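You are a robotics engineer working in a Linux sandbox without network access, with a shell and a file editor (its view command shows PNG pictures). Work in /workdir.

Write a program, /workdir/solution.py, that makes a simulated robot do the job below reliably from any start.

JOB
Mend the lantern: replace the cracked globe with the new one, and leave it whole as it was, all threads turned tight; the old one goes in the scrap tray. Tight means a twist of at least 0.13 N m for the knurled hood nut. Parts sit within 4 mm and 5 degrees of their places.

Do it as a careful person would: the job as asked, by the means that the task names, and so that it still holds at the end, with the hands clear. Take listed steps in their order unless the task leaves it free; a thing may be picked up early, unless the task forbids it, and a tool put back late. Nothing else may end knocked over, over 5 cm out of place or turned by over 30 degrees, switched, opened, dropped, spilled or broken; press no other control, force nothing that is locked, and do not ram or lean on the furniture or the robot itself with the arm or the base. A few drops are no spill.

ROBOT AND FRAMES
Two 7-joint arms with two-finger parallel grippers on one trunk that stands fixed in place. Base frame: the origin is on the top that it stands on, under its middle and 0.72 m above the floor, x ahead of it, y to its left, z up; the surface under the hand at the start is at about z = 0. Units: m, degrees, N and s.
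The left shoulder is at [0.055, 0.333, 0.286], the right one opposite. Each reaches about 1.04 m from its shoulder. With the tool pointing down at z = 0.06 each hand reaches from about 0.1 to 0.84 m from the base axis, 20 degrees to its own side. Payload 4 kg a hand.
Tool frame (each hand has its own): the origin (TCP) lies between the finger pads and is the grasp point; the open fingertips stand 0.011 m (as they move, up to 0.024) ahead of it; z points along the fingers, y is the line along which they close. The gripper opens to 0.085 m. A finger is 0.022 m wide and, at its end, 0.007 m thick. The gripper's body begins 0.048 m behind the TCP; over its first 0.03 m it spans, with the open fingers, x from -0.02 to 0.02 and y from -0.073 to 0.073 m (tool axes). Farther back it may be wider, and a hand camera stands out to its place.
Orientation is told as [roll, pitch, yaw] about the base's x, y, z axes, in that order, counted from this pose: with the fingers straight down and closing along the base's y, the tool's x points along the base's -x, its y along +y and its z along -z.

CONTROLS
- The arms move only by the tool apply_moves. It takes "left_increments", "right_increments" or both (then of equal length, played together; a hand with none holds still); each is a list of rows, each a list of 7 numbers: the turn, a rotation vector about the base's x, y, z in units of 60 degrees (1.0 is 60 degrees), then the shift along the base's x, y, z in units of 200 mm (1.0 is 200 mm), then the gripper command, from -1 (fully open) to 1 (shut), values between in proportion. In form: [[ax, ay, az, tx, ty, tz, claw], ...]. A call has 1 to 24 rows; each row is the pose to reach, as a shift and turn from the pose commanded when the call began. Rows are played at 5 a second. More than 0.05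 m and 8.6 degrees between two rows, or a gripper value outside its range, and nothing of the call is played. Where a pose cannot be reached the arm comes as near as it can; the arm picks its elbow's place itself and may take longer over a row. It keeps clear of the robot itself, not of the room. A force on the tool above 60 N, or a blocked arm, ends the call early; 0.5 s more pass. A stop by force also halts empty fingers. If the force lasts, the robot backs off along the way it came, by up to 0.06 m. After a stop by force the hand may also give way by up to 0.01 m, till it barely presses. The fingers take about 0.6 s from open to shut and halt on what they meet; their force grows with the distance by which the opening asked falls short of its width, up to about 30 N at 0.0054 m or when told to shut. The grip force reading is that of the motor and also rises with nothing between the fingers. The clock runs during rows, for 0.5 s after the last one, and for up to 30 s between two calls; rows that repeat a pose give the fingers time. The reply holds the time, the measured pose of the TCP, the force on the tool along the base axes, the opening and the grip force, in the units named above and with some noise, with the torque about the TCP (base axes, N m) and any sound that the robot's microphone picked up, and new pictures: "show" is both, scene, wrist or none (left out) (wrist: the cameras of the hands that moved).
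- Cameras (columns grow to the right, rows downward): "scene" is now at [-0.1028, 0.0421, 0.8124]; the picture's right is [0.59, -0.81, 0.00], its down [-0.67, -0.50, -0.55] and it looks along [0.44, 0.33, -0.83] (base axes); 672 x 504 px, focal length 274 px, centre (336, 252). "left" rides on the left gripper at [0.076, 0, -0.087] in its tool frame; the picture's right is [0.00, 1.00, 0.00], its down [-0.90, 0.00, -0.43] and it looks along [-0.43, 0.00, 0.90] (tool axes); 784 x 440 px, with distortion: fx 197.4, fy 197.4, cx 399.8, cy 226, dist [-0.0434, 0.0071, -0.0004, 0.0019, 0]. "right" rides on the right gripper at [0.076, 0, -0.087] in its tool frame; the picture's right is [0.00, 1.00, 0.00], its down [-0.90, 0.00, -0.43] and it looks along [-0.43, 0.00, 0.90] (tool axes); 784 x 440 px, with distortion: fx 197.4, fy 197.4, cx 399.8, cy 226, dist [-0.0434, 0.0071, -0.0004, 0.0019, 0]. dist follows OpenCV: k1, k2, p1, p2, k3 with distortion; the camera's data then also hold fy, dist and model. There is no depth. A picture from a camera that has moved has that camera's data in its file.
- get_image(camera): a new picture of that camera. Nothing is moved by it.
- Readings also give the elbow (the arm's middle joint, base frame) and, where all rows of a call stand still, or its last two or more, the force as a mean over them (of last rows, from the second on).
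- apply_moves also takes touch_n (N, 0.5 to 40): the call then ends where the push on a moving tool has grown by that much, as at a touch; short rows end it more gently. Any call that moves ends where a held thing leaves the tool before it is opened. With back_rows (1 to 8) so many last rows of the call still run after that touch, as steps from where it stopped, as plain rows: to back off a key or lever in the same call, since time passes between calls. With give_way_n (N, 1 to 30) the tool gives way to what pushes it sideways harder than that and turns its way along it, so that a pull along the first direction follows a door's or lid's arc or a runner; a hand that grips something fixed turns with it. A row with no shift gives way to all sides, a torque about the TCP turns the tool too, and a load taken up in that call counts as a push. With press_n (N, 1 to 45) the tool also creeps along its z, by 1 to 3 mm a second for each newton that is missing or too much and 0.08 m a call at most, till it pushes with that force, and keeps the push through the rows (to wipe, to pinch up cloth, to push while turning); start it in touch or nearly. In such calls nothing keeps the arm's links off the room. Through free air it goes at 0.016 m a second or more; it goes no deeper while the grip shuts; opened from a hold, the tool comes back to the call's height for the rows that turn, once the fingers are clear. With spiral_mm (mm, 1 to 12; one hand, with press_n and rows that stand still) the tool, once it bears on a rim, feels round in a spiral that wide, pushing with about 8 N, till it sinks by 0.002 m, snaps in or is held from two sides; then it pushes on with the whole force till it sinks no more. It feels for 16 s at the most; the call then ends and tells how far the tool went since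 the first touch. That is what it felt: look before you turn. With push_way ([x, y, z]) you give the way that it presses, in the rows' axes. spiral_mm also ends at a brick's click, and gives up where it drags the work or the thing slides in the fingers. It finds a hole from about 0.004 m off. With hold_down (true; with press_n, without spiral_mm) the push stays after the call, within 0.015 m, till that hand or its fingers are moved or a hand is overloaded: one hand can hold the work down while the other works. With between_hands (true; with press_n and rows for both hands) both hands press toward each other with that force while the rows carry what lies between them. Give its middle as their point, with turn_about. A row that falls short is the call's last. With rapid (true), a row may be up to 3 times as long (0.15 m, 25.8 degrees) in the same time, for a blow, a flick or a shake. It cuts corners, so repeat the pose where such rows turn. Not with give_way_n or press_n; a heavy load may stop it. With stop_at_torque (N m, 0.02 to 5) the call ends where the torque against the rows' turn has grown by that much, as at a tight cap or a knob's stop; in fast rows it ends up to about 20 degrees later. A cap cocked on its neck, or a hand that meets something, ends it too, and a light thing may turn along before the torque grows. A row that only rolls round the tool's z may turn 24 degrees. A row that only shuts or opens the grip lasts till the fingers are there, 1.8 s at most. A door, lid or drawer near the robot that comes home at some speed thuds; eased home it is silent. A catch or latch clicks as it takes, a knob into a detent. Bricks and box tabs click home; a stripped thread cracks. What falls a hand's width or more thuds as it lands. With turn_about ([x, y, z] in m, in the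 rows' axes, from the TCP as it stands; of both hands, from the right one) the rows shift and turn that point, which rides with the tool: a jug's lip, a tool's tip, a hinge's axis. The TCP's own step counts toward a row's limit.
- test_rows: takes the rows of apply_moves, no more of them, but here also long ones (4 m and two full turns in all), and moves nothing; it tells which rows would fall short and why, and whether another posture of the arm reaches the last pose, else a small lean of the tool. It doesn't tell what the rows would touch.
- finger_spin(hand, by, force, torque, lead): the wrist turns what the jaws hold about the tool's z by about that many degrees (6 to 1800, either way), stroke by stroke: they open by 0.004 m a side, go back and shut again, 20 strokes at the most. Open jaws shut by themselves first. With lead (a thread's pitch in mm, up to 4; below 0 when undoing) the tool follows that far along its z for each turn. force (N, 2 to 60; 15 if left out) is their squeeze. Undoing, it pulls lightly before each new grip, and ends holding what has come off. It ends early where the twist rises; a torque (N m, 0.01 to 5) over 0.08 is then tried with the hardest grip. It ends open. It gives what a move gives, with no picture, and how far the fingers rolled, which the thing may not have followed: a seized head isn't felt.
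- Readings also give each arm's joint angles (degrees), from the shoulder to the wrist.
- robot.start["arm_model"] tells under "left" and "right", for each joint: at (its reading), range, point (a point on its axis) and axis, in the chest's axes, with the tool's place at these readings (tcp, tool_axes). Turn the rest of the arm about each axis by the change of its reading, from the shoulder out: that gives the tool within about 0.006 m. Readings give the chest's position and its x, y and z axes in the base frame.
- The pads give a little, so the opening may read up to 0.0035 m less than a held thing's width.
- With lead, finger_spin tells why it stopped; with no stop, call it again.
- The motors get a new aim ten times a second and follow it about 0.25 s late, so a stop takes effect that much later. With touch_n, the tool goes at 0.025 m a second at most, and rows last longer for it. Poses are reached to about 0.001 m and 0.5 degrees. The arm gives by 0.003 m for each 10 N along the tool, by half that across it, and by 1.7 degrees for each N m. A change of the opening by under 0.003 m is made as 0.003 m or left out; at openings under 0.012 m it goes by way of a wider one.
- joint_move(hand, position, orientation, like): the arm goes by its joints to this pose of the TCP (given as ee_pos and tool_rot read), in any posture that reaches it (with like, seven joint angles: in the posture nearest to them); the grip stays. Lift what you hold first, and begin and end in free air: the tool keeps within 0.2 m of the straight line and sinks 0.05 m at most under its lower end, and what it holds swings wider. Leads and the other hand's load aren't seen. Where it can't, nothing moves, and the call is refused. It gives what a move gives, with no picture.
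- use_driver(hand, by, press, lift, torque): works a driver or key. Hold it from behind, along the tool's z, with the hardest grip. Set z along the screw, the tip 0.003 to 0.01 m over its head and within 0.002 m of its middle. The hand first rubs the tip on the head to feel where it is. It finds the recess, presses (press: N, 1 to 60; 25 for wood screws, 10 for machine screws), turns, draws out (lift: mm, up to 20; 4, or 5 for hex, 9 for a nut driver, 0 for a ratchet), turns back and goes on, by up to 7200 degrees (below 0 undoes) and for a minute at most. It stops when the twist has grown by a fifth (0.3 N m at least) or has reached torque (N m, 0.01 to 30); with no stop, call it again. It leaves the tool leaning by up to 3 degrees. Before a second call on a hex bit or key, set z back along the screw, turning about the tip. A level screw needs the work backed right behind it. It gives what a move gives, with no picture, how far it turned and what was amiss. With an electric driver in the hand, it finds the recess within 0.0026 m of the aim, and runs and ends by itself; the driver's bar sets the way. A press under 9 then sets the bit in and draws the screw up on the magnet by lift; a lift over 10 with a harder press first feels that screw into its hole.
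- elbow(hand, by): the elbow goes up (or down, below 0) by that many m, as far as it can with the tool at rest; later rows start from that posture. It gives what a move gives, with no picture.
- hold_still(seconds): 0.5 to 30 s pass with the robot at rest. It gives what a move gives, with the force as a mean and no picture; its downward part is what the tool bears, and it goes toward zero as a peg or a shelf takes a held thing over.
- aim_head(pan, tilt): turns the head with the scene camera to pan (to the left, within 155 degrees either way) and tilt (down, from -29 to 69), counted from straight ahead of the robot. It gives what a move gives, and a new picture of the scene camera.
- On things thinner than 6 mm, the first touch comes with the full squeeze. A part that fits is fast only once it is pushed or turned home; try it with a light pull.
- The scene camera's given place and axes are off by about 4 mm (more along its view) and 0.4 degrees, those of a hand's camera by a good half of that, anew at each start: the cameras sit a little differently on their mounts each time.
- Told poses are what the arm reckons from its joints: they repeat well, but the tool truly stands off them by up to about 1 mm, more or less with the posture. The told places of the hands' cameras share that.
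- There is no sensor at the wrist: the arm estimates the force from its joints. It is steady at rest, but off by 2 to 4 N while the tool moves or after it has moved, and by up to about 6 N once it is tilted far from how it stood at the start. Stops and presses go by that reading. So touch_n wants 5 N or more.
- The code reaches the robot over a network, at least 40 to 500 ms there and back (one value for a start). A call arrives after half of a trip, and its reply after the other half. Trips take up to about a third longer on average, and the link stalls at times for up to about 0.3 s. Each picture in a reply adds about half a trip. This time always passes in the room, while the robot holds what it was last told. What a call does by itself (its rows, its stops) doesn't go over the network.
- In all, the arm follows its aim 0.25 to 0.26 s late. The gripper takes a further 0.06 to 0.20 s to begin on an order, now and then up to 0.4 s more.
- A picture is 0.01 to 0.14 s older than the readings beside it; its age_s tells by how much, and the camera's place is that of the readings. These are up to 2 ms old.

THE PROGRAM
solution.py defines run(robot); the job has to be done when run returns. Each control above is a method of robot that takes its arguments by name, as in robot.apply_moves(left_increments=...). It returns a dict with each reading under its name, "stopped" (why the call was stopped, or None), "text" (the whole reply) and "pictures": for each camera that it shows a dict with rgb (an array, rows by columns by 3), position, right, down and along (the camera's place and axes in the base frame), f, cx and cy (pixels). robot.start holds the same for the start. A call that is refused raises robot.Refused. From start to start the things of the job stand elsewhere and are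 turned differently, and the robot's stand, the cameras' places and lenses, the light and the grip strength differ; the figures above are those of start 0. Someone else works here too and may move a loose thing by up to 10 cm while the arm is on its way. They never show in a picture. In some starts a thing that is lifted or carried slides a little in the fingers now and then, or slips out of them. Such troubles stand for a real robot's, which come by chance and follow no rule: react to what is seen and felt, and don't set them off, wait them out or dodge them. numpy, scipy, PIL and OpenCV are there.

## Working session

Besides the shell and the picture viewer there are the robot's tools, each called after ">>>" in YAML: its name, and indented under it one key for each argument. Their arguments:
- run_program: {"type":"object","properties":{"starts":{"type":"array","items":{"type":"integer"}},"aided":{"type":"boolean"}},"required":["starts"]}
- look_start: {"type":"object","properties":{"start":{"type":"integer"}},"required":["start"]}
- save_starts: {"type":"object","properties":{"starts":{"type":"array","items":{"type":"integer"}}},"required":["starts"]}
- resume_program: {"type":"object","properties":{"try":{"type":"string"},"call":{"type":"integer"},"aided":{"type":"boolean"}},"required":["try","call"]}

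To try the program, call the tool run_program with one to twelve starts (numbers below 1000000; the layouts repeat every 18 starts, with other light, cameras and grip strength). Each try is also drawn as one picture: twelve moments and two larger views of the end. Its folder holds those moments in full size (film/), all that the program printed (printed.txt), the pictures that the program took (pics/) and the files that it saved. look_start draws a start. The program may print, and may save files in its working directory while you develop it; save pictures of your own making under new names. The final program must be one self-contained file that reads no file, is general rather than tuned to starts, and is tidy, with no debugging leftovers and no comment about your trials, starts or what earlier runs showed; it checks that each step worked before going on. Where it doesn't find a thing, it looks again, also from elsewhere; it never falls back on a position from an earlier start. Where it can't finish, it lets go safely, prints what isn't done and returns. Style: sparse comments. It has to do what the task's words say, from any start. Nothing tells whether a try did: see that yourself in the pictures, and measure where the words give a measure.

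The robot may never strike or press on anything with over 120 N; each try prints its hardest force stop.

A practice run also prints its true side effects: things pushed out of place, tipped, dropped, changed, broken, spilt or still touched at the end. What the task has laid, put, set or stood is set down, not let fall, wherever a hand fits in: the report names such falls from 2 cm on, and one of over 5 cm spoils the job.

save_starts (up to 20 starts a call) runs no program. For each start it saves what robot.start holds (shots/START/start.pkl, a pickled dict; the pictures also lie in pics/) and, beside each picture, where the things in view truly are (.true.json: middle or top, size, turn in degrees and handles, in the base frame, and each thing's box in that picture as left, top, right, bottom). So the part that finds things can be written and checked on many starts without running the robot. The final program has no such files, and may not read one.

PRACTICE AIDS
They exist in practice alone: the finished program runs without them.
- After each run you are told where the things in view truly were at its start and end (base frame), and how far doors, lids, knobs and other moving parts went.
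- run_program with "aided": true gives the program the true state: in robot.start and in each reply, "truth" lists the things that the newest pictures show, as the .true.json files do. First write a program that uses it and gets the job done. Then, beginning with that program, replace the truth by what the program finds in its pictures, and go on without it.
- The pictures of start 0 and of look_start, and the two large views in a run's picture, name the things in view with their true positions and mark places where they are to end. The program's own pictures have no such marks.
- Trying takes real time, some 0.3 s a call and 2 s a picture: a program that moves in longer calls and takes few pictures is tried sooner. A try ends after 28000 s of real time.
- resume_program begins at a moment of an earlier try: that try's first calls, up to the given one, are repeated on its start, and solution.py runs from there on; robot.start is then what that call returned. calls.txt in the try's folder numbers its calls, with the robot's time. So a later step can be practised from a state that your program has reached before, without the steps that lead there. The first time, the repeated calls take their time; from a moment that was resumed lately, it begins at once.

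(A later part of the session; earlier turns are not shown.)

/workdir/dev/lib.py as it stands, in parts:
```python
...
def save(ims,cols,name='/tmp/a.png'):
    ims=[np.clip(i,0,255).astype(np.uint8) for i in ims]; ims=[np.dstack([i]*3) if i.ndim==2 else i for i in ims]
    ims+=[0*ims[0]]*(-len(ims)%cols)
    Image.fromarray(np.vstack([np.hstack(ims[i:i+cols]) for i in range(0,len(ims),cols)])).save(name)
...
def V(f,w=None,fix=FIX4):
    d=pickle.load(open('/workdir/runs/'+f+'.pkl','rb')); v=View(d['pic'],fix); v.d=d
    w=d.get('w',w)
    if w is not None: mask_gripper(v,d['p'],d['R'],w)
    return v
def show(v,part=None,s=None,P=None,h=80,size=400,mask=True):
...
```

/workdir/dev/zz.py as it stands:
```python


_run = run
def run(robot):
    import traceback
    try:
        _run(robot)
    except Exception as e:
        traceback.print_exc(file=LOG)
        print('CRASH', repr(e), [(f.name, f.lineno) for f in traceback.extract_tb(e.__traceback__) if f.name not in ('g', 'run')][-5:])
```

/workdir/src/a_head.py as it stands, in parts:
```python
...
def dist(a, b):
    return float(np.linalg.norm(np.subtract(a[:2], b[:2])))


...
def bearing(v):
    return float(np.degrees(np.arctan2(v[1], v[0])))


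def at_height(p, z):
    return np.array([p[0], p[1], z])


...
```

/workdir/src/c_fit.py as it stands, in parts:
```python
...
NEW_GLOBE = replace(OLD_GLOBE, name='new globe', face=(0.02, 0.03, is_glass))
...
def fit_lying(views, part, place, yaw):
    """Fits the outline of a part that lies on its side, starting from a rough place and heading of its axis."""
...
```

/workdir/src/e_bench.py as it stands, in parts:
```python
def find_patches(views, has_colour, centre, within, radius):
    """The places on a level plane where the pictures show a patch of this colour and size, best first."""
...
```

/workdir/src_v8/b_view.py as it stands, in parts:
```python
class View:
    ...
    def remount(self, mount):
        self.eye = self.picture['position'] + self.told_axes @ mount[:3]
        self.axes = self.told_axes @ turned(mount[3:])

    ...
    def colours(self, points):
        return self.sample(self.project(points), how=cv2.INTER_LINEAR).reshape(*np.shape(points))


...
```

```bash
cd /workdir
cat > dev/tl7.py <<'EOF'
exec(open('/workdir/dev/lib.py').read())
import re
def views(run,ns):
    out=[]
    for n in ns:
        v=V(f'{run}/{n}',fix=np.zeros(6)); v.remount(v.d['mount']); out.append(v)
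    return out
def pk(run,a,b): return [f.split('/')[-1][:3] for f in sorted(glob.glob(f'/workdir/runs/{run}/[0-9][0-9][0-9].pkl')) if a<int(f.split('/')[-1][:3])<=b]
def rounds(run):
    L=open(f'/workdir/runs/{run}/log.txt').read().split('\n'); out=[]; a=0
    for l in L:
        m=re.match(r'#(\d+) \[\d+\] (follow_lantern|back_away|find_loose)',l)
        if m:
            n=int(m[1])
            if m[2]=='follow_lantern': out.append(pk(run,a,n))
            a=n
    return out
if __name__=='__main__':
  ims=[]
  for s,c in ((301,[0.485, 0.307, 0.041]),(302,[0.151, 0.274, 0.04]),(309,[0.067, 0.215, 0.041])):
    run=f'036_start{s}'; c=np.array(c)
    for k,ns in enumerate(rounds(run)[:2]):
        vs=views(run,ns)
        P=find_patches(vs,is_steel,at_height(c+[.03,.02,0],.0405),.5,1.1*.0405)
        best=max((fit_lying(vs,NEW_GLOBE,at_height(c,0),y) for y in np.arange(0.,180,30)),key=lambda s:s.support)
        print(s,len(vs),'rank',[i for i,p in enumerate(P) if dist(p,c)<.025],'of',len(P),'fit',round(best.support,2),[round(fit_lying([v],NEW_GLOBE,at_height(c,0),bearing(best.axis)).support,2) for v in vs],[tuple(v.colours(c[None])[0].astype(int).tolist()) for v in vs[:3]])
        if k==0: ims+=[show(v,P=c,h=60,size=200,mask=False) for v in (vs+vs)[:6]]
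  save(ims,6)
EOF
python dev/tl7.py
```

```text
301 6 rank [12] of 35 fit 0.92 [1.0, 0.98, 1.0, 1.0, 0.98, 0.98] [(206, 219, 210), (203, 215, 206), (223, 233, 225)]
301 6 rank [8] of 42 fit 0.82 [0.98, 0.46, 0.93, 0.97, 0.44, 1.0] [(200, 213, 203), (248, 253, 249), (70, 66, 60)]
302 5 rank [0] of 31 fit 0.69 [0.9, 0.0, 0.86, 0.95, 0.93] [(175, 194, 198), (56, 57, 58), (160, 180, 181)]
302 6 rank [11] of 34 fit 0.11 [0.0, 0.56, 0.0, 0.0, 0.35, 0.0] [(180, 138, 34), (149, 167, 170), (72, 74, 76)]
309 6 rank [] of 36 fit 0.94 [0.87, 0.94, 0.0, 0.97, 0.92, 0.37] [(214, 225, 217), (195, 210, 202), (90, 89, 86)]
309 6 rank [] of 37 fit 0.69 [0.81, 0.0, 0.0, 0.28, 1.0, 0.85] [(207, 221, 213), (68, 67, 65), (59, 58, 56)]
```

View /tmp/a.png

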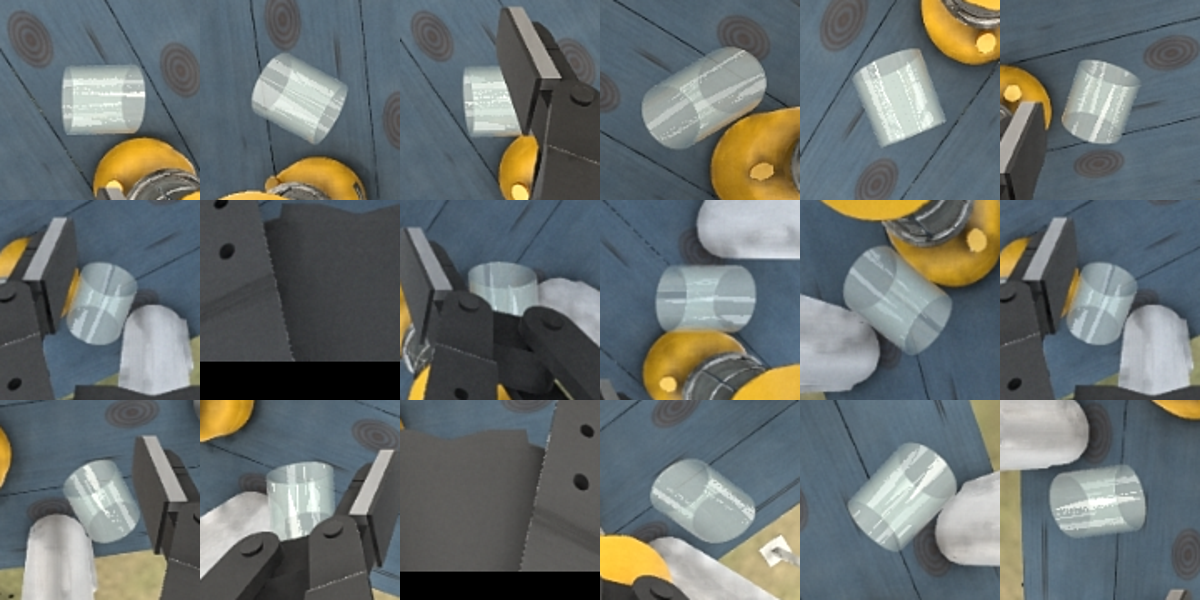

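```bash
cd /workdir && ls && wc -l src/* && cat mk.sh
```

```text
__pycache__
dev
m407.png
m415.png
mk.sh
pics
runs
shots
solution.py
solution_v5.py
solution_v7.py
solution_v8.py
src
src_v1
src_v2
src_v3
src_v4
src_v5
src_v6
src_v7
src_v8
start0
   78 src/a_head.py
   53 src/b_view.py
  318 src/c_fit.py
  179 src/d_arm.py
  269 src/e_bench.py
  855 src/f_job.py
 1752 total
#!/bin/bash
# mk.sh [extra files]: builds solution.py from src/ plus extras
cd /workdir; if [ $# -gt 0 ]; then cat src/*.py "$@" dev/zz.py > solution.py; else cat src/*.py > solution.py; fi; python -m py_compile solution.py && wc -l solution.py
```

```bash
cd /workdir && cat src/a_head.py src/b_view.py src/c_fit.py
```

```text
"""Replace the cracked globe of a storm lantern and put the lantern together again."""
from contextlib import suppress
from dataclasses import dataclass, replace
from itertools import islice

import cv2
import numpy as np
from scipy import ndimage
from scipy.optimize import least_squares
from scipy.signal import fftconvolve
from scipy.spatial import cKDTree
from scipy.spatial.transform import Rotation

UP = np.array([0.0, 0.0, 1.0])
FINGERS_DOWN = np.diag([-1.0, 1.0, -1.0])
CAMERA_IN_TOOL = np.array([0.076, 0.0, -0.087])
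FULL_OPEN = 0.085
ROD_TOP = 0.221
TRAY_FLOOR = 0.004
GLARE = 244


class Trouble(Exception):
    """A step that did not work."""


def unit(v):
    return v / np.linalg.norm(v, axis=-1, keepdims=True)


def dist(a, b):
    return float(np.linalg.norm(np.subtract(a[:2], b[:2])))


def dists(points, place):
    return np.linalg.norm(points[..., :2] - place[:2], axis=-1)


def wrap(degrees):
    return (degrees + 180) % 360 - 180


def heading(degrees):
    a = np.radians(degrees)
    return np.stack([np.cos(a), np.sin(a), np.zeros_like(a)], -1)


def bearing(v):
    return float(np.degrees(np.arctan2(v[1], v[0])))


def at_height(p, z):
    return np.array([p[0], p[1], z])


def turned(rotvec):
    return Rotation.from_rotvec(rotvec, degrees=True).as_matrix()


def turn_between(a, b):
    return Rotation.from_matrix(b @ a.T).as_rotvec(degrees=True)


def attitude(yaw, lean=0.0):
    """Tool axes with the wrist leaning toward `yaw`; the camera is on the opposite side."""
    return Rotation.from_euler('yz', [lean, yaw], degrees=True).as_matrix() @ FINGERS_DOWN


def tilt_of(axis):
    return float(np.degrees(np.arccos(np.clip(axis[2], -1, 1))))


def row_counts(poses, step, turn):
    """How many rows of this length and turn it takes to get to each of the poses."""
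    return np.cumsum([0] + [max(np.linalg.norm(q - p) / step, np.linalg.norm(turn_between(R, B)) / turn, 1e-6)
                            for (p, R), (q, B) in zip(poses, poses[1:])])


class View:
    """A picture and the camera that took it."""

    def __init__(self, picture, mount=np.zeros(6)):
        self.picture = picture
        self.image = cv2.GaussianBlur(picture['rgb'].astype(np.float32), (0, 0), 0.6)
        told = np.array([picture['right'], picture['down'], picture['along']]).T
        self.told_axes = Rotation.from_matrix(told).as_matrix()
        self.hidden = np.zeros(self.image.shape[:2], np.uint8)
        self.remount(mount)

    def remount(self, mount):
        self.eye = self.picture['position'] + self.told_axes @ mount[:3]
        self.axes = self.told_axes @ turned(mount[3:])

    def project(self, points):
        pic = self.picture
        d = (np.asarray(points, float) - self.eye) @ self.axes
        depth = np.maximum(d[..., 2], 1e-4)
        x, y = np.clip(d[..., 0] / depth, -9, 9), np.clip(d[..., 1] / depth, -9, 9)
        k1, k2, p1, p2, k3 = pic.get('dist', np.zeros(5))
        r2 = x * x + y * y
        k = 1 + r2 * (k1 + r2 * (k2 + r2 * k3))
        u = x * k + 2 * p1 * x * y + p2 * (r2 + 2 * x * x)
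        v = y * k + p1 * (r2 + 2 * y * y) + 2 * p2 * x * y
        return np.stack([pic['cx'] + pic['f'] * u, pic['cy'] + pic.get('fy', pic['f']) * v], -1)

    def sample(self, pixels, image=None, how=cv2.INTER_CUBIC):
        pixels = np.atleast_2d(pixels[..., 0]).astype(np.float32), np.atleast_2d(pixels[..., 1]).astype(np.float32)
        return cv2.remap(self.image if image is None else image, *pixels, how)

    def shows(self, pixels):
        rows, columns = self.hidden.shape
        inside = np.all((pixels > 2) & (pixels < [columns - 3, rows - 3]), -1)
        return inside & (self.sample(pixels, self.hidden, cv2.INTER_NEAREST).reshape(inside.shape) == 0)

    def colours(self, points):
        return self.sample(self.project(points), how=cv2.INTER_LINEAR).reshape(*np.shape(points))


def plane(centre, half, step):
    """A level square of points; rows run along y and columns along x."""
    n = int(round(half / step))
    x, y = np.meshgrid(np.arange(-n, n + 1) * step, np.arange(-n, n + 1) * step)
    return np.asarray(centre) + np.stack([x, y, np.zeros_like(x)], -1)


def circle(foot, axis, radius, height, count=120):
    a = unit(np.cross([0.0, 1.0, 0.0], axis))
    spokes = heading(np.arange(count) * 360.0 / count)[:, :2] @ [a, np.cross(axis, a)]
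    return foot + height * axis + radius * spokes


def is_bench(colours):
    red, green, blue = np.moveaxis(colours, -1, 0)
    return (blue > 1.16 * red) & (blue > 1.02 * green) & (green > red) & (blue > 40)


def is_yellow(colours):
    red, green, blue = np.moveaxis(colours, -1, 0)
    return is_brass(colours) & ((blue < 0.5 * red) | (red > GLARE)) & (green > 0.66 * red) & (red > 110)


def is_brass(colours):
    red, green, blue = np.moveaxis(colours, -1, 0)
    glaring = (red > GLARE) & (blue < 0.82 * green)
    return glaring | (blue < 0.68 * red) & (green > 0.62 * red) & (green < 0.95 * red) & (red > 50)


def is_red(colours):
    red, green, blue = np.moveaxis(colours, -1, 0)
    return (red > 1.6 * green) & (red > 1.5 * blue) & (red > 40)


def is_steel(colours):
    return (colours.min(-1) > 0.76 * colours.max(-1)) & (colours[..., 0] > 60)


def is_glass(colours):
    red, _, blue = np.moveaxis(colours, -1, 0)
    return (blue > 0.57 * red) & (blue > 40)


@dataclass(frozen=True)
class Grip:
    """The TCP stands `offset`, in tool axes, from this height on a part's axis; the tool leans against that axis."""
    height: float
    lean: float = 0.0
    offset: tuple = (0.0, 0.0, 0.0)


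@dataclass(frozen=True)
class Fallen:
    """How a part that has fallen over is told and taken. These grips lean against the vertical."""
    outline: tuple         # (radius, height) of the circles that bound it
    has_colour: object
    grips: tuple           # closing across its axis; the first one is for turning it up
    end_grips: tuple = ()  # closing along its axis


@dataclass(frozen=True)
class Part:
    """A round part of the lantern. Heights count from its foot."""
    name: str
    seat: float          # height of its foot on the lantern
    height: float
    radius: float
    rings: tuple         # (radius, height, edge); edge 1: lighter inside, -1: darker inside, 0: any change
    face: tuple          # (radius, height, colour test) of a circle on its surface
    grips: tuple
    spare_grips: tuple   # for cramped or far places on the bench
    width: float         # opening when held
    opening: float       # opening on the way in
    bore: float          # height of the opening that has to be lined up
    entry: float         # how far above its seat that opening comes into play
    play: float
    carry: float = 0.03  # height at which its foot is carried
    window: float = 1.0  # radius of the opening on top through which its lower rings are seen
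    telltale: int = 0    # the ring that tells it from the part below it
    fallen: Fallen = None


def either_way(height, lean, offset=(0.0, 0.0, 0.0)):
    return Grip(height, lean, offset), Grip(height, -lean, offset)


RING_PINCHES = ((0, 0.0383, -0.0145), (0, -0.0383, -0.0145))
NUT = Part(
    'hood nut', seat=0.213, height=0.0165, radius=0.012,
    rings=((0.012, 0.0108, 1),), face=(0.006, 0.014, is_brass),
    grips=(Grip(0.026),), spare_grips=either_way(0.0065, 25, (0, 0, -0.0243)),
    width=0.023, opening=0.045, bore=0.0, entry=0.008, play=0.001,
    fallen=Fallen(((0.012, 0.0), (0.012, 0.0108), (0.006, 0.0147), (0.003, 0.0161)), is_brass,
                  (Grip(0.0055, 55, (0, 0, -0.0235)), *(Grip(0.0055, lean, (0, 0, -0.019)) for lean in (0, 30, -30)))))
HOOD = Part(
    'hood', seat=0.177, height=0.036, radius=0.064,
    rings=((0.064, 0.001, 0), (0.0037, 0.036, -1)), face=(0.05, 0.008, is_brass),
    grips=(Grip(0.0445),), spare_grips=either_way(0.025, 28, (0, 0, -0.021)),
    width=0.0517, opening=0.072, bore=0.035, entry=0.01, play=0.001)
BAFFLE = Part(
    'heat baffle', seat=0.173, height=0.036, radius=0.045,
    rings=((0.045, 0.003, 1), (0.0125, 0.036, 1), (0.0057, 0.036, -1)), face=(0.037, 0.004, is_steel),
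    grips=(Grip(0.0415),), spare_grips=either_way(0.019, 28, (0, 0, -0.0243)),
    width=0.0239, opening=0.048, bore=0.003, entry=0.047, play=0.001, telltale=1)
GUARD = Part(
    'globe guard', seat=0.09, height=0.083, radius=0.047,
    rings=((0.0467, 0.0825, 1), (0.0335, 0.083, -1), (0.0436, 0.0, -1)), face=(0.04, 0.083, is_steel),
    grips=tuple(Grip(0.081, 35, pinch) for pinch in RING_PINCHES),
    spare_grips=tuple(Grip(0.081, lean, pinch) for pinch in RING_PINCHES for lean in (0, -30)),
    width=0.0157, opening=0.025, bore=0.0, entry=0.082, play=0.002, window=0.031)
OLD_GLOBE = Part(
    'cracked globe', seat=0.09, height=0.078, radius=0.0405,
    rings=((0.0405, 0.078, 1), (0.0375, 0.078, -1), (0.0375, 0.0, -1)), face=(0.039, 0.078, is_glass),
    grips=either_way(0.065, 35), spare_grips=(Grip(0.065), Grip(0.065, 55)),
    width=0.08, opening=FULL_OPEN, bore=0.0, entry=0.012, play=0.002, carry=0.045,
    fallen=Fallen(((0.0405, 0.0), (0.0405, 0.078)), is_steel, tuple(Grip(0.065, lean) for lean in (55, 30, 0)),
                  tuple(Grip(0.039, lean, (0, 0, -0.031)) for lean in (0, 30, -30))))
NEW_GLOBE = replace(OLD_GLOBE, name='new globe', face=(0.02, 0.03, is_glass))
PLATE = replace(OLD_GLOBE, name='globe plate', height=0.0, rings=((0.05, 0.0, 0),), face=(0.043, 0.0, is_glass))

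# How far a fit may stray: in x, y and z, in its two tilts, and in the edges' bias in pixels.
STANDING = np.array([0.004, 0.004, 0.0006, 0.05, 0.05, 0.15])
LOOSE = np.array([0.004, 0.004, 0.004, 4.0, 4.0, 0.15])
PINNED = np.array([0.0001, 0.0001, 0.0001, 0.01, 0.01, 0.15])


@dataclass
class Sighting:
    foot: np.ndarray
    axis: np.ndarray
    support: float


def finger_reach(width):
    return 0.011 + np.sqrt(0.05715 ** 2 - (width / 2 - 0.0054) ** 2) - 0.0435


def mask_gripper(view, p, R, width):
    """Marks the pixels that the hand's own gripper hides."""
    def slab(x, y0, y1, z):
        return [[sx * x, y, z] for sx in (-1, 1) for y in (y0, y1)]

    tip, gap = finger_reach(width), width / 2
    solids = [slab(0.0115, gap - 0.0005, gap + 0.008, tip) + slab(0.0115, gap - 0.0005, gap + 0.01, tip - 0.038),
              slab(0.012, gap + 0.004, gap + 0.012, tip - 0.024) + slab(0.014, gap + 0.003, gap + 0.03, tip - 0.056),
              slab(0.02, gap + 0.001, gap + 0.013, tip - 0.04) + slab(0.02, 0.006, 0.02, -0.07),
              slab(0.014, gap + 0.015, gap + 0.031, tip - 0.052) + slab(0.016, 0.045, 0.075, -0.085),
              slab(0.018, 0.0, 0.02, -0.052) + slab(0.035, 0.0, 0.045, -0.085)]
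    view.hidden = np.zeros(view.image.shape[:2], np.uint8)
    for solid in solids:
        for side in (-1, 1):
            outline = view.project(p + np.multiply(solid, [1, side, 1]) @ R.T)
            cv2.fillConvexPoly(view.hidden, cv2.convexHull(outline.round().astype(np.int32)), 1)


def trace(view, points, reach, edge, unhidden=True):
    """Finds the edge near a closed curve: its pixels, normals, and which are found and visible."""
    pixels = view.project(points)
    along = np.roll(pixels, -1, 0) - np.roll(pixels, 1, 0)
    normal = unit(along[:, ::-1] * [1, -1] + 1e-9)
    normal *= np.sign(np.sum(normal * (pixels - pixels.mean(0))))
    steps = np.arange(-reach - 1, reach + 1.01, 0.25)
    profile = view.sample(pixels[:, None] + steps[:, None] * normal[:, None])
    change, steps = profile[:, :-4] - profile[:, 4:], steps[2:-2]
    strength = edge * change @ [1.0, 0.5, 0.1] if edge else np.linalg.norm(change, axis=-1)
    k = np.argmax(strength * (1 - 0.3 * (steps / (reach + 1)) ** 2), 1).clip(1, len(steps) - 2)
    a, b, c = (strength[np.arange(len(k)), k + i] for i in (-1, 0, 1))
    offset = steps[k] + 0.25 * np.clip(0.5 * (a - c) / np.minimum(a - 2 * b + c, -1e-6), -1, 1)
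    visible = view.shows(pixels) & unhidden
    return pixels + offset[:, None] * normal, normal, visible & (b > 4) & (np.abs(offset) < reach), visible


def off_edge(view, points, traced):
    """By how many pixels the points lie outside a traced edge, where it was found."""
    pixels, normal, found, _ = traced
    return np.sum((view.project(points) - pixels) * normal, 1)[found]


def adjust(misses, slack, x, scale):
    """Robust least squares on pixel misses, with `slack` as the spread expected of each unknown."""
    def cost(x):
        e = misses(x)
        return np.r_[np.sign(e) * scale * np.sqrt(np.log1p((e / scale) ** 2)), 0.5 * x / slack]
    return least_squares(cost, x, x_scale=slack, max_nfev=15).x


def face_share(views, part, foot, axis):
    """How much of what is seen of the part's face has the right colour."""
    radius, height, has_colour = part.face
    face = circle(foot, axis, radius, height, 40)
    matches = np.concatenate([has_colour(view.colours(face))[view.shows(view.project(face))] for view in views])
    return matches.sum() / max(len(matches), 1)


def fit_part(views, part, foot, axis=UP, slack=STANDING, reaches=(5, 3, 1.5, 1.5)):
    """Fits the part's rings to the pictures, starting from a rough pose."""
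    pairs = [(view, ring) for view in views for ring in part.rings]
    pivot = part.rings[0][1]

    def pose(x):
        tilted = turned([x[3], x[4], 0]) @ axis
        return foot + x[:3] + pivot * (axis - tilted), tilted

    def outline(x, ring):
        return circle(*pose(x), ring[0], ring[1], 120 if ring[0] > 0.02 else 60)

    def unhidden(x, view, ring):
        base, up = pose(x)
        points = outline(x, ring)
        rays = view.eye - points
        crossings = points + rays * ((part.height - ring[1]) / (rays @ up))[:, None]
        return (np.linalg.norm(crossings - base - part.height * up, axis=1) < part.window) | (ring[1] > 0)

    def misses(x):
        return np.concatenate([off_edge(view, outline(x, ring), mark) + x[5] * (ring[2] or 1)
                               for (view, ring), mark in zip(pairs, marks)])

    x = np.zeros(6)
    for reach in reaches:
        marks = [trace(view, outline(x, ring), reach, ring[2], unhidden(x, view, ring)) for view, ring in pairs]
        x = adjust(misses, slack, x, max(0.3, reach / 5))
    visible = sum(mark[3].sum() for mark in marks)
    support = np.sum(np.abs(misses(x)) < 0.6) / max(visible, 25 * len(views))
    return Sighting(*pose(x), float(support) if face_share(views, part, *pose(x)) > 0.6 else 0.0)


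def ring_scores(view, points, radius, step):
    """How well a ring of this radius is outlined round each of the points of a plane."""
    colours = view.colours(points)
    gx, gy = (cv2.Sobel(colours, cv2.CV_32F, *order) / 8 for order in ((1, 0), (0, 1)))
    field = np.sum((gx + 1j * gy) ** 2, -1) / (np.sum(gx ** 2 + gy ** 2, -1) + 12)
    field *= view.shows(view.project(points))
    x, y, _ = np.moveaxis(plane(np.zeros(3), radius + 3 * step, step), -1, 0)
    weight = np.exp(-0.5 * ((np.hypot(x, y) - radius) / (0.8 * step)) ** 2)
    return fftconvolve(field, weight * np.exp(-2j * np.arctan2(y, x)) / weight.sum(), 'same').real


def peaks(score, size, least):
    found = np.argwhere((score == ndimage.maximum_filter(score, size)) & (score > least))
    return sorted(map(tuple, found), key=lambda peak: -score[peak])


def search_part(views, part, near, within, step=0.0015, slack=STANDING):
    """The upright places round `near` that look most like the part, best first."""
    radius, height, _ = part.rings[0]
    points = plane(near + height * UP, within + radius + 3 * step, step)
    score = sum((ring_scores(view, points, radius, step) for view in views), np.zeros(points.shape[:2]))
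    score[dists(points, near) > within] = -np.inf
    feet = [points[peak] - height * UP for peak in peaks(score, 9, 0.15)[:6]]
    sightings = [fit_part(views, part, foot, slack=slack, reaches=(3, 1.5, 1.5)) for foot in feet]
    return sorted(sightings, key=lambda sighting: -sighting.support)


def fit_lying(views, part, place, yaw):
    """Fits the outline of a part that lies on its side, starting from a rough place and heading of its axis."""
    ahead = heading(0.0)
    corners = np.vstack([circle(-part.height / 2 * ahead, ahead, *ring, 24) for ring in part.fallen.outline])

    def placed(x, points):
        return place + [x[0], x[1], part.radius] + points @ turned((yaw + x[2]) * UP).T

    def outline(x, view):
        pixels = view.project(placed(x, corners))
        hull = cv2.convexHull(pixels.astype(np.float32), returnPoints=False)[:, 0]
        hull = np.r_[hull, hull[0]]
        along = np.cumsum(np.r_[0, np.linalg.norm(np.diff(pixels[hull], axis=0), axis=1)])
        return np.transpose([np.interp(np.arange(60) * along[-1] / 60, along, row) for row in corners[hull].T])

    def misses(x):
        return np.concatenate([off_edge(view, placed(x, points), mark) + x[3]
                               for view, points, mark in zip(views, outlines, marks)])

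    x = np.zeros(4)
    for reach in (6, 3, 1.5):
        outlines = [outline(x, view) for view in views]
        marks = [trace(view, placed(x, points), reach, 0) for view, points in zip(views, outlines)]
        x = adjust(misses, np.array([0.006, 0.006, 15.0, 0.15]), x, max(0.3, reach / 5))
    support = np.sum(np.abs(misses(x)) < 0.6) / max(sum(mark[3].sum() for mark in marks), 25 * len(views))
    foot, axis = placed(x, -part.height / 2 * ahead), heading(yaw + x[2])
    return Sighting(foot, axis, float(support * face_share(views, part, foot, axis)))


def shows_bore(view, foot):
    """Whether the nut that stands there has its open end up."""
    foot = fit_part([view], NUT, foot).foot
    middle, face = (view.colours(circle(foot, UP, r, NUT.height, 24))[..., 0].mean() for r in (0.0012, 0.0075))
    return middle < 0.7 * face


def calibrate(views, foot):
    """The camera's mounting error and the hood's place, from several views of the hood's rim."""
    radius, height, edge = HOOD.rings[0]
    slack = np.array([0.003, 0.003, 0.008, 0.3, 0.3, 0.3, 0.006, 0.006, 0.2])

    def rim(x):
        for view in views:
            view.remount(x[:6])
        return circle(foot + [x[6], x[7], 0], UP, radius, height)

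    def misses(x):
        points = rim(x)
        return np.concatenate([off_edge(view, points, mark) + x[8] for view, mark in zip(views, marks)])

    x = np.zeros(9)
    for reach in (12, 6, 3, 1.5, 1.5):
        points = rim(x)
        marks = [trace(view, points, reach, edge) for view in views]
        x = adjust(misses, slack, x, max(0.3, reach / 5))
    support = np.sum(np.abs(misses(x)) < 0.6) / (120 * len(views))
    return x[:6], Sighting(foot + [x[6], x[7], 0], UP, support)


def sight_rod(view, top):
    """How far the rod's brass tip lies to the side of `top`: that direction and the distance, or None."""
    step, across = 0.0002, unit(np.cross(UP, view.eye - top))
    steps = np.arange(-70, 71) * step
    colours = view.colours(top + steps[:, None] * across - np.linspace(0.001, 0.006, 6)[:, None, None] * UP)
    brass = np.mean((colours[..., 0] - colours[..., 2]) / (colours[..., 0] + colours[..., 2] + 20), 0)
    peak = np.argmax(ndimage.uniform_filter1d(brass, 25))
    ends = []
    for way in (-1, 1):
        run = brass[peak::way][:35]
        inside = np.median(run[:10])
        level = (inside + run.min()) / 2
        k = np.argmax(run < level)
        if k == 0 or inside < 0.1 or inside - run.min() < 0.12:
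            return None
        ends.append(steps[peak] + way * step * (k - (level - run[k]) / (run[k - 1] - run[k])))
    return (across[:2], np.mean(ends)) if 0.004 < ends[1] - ends[0] < 0.0085 else None
```

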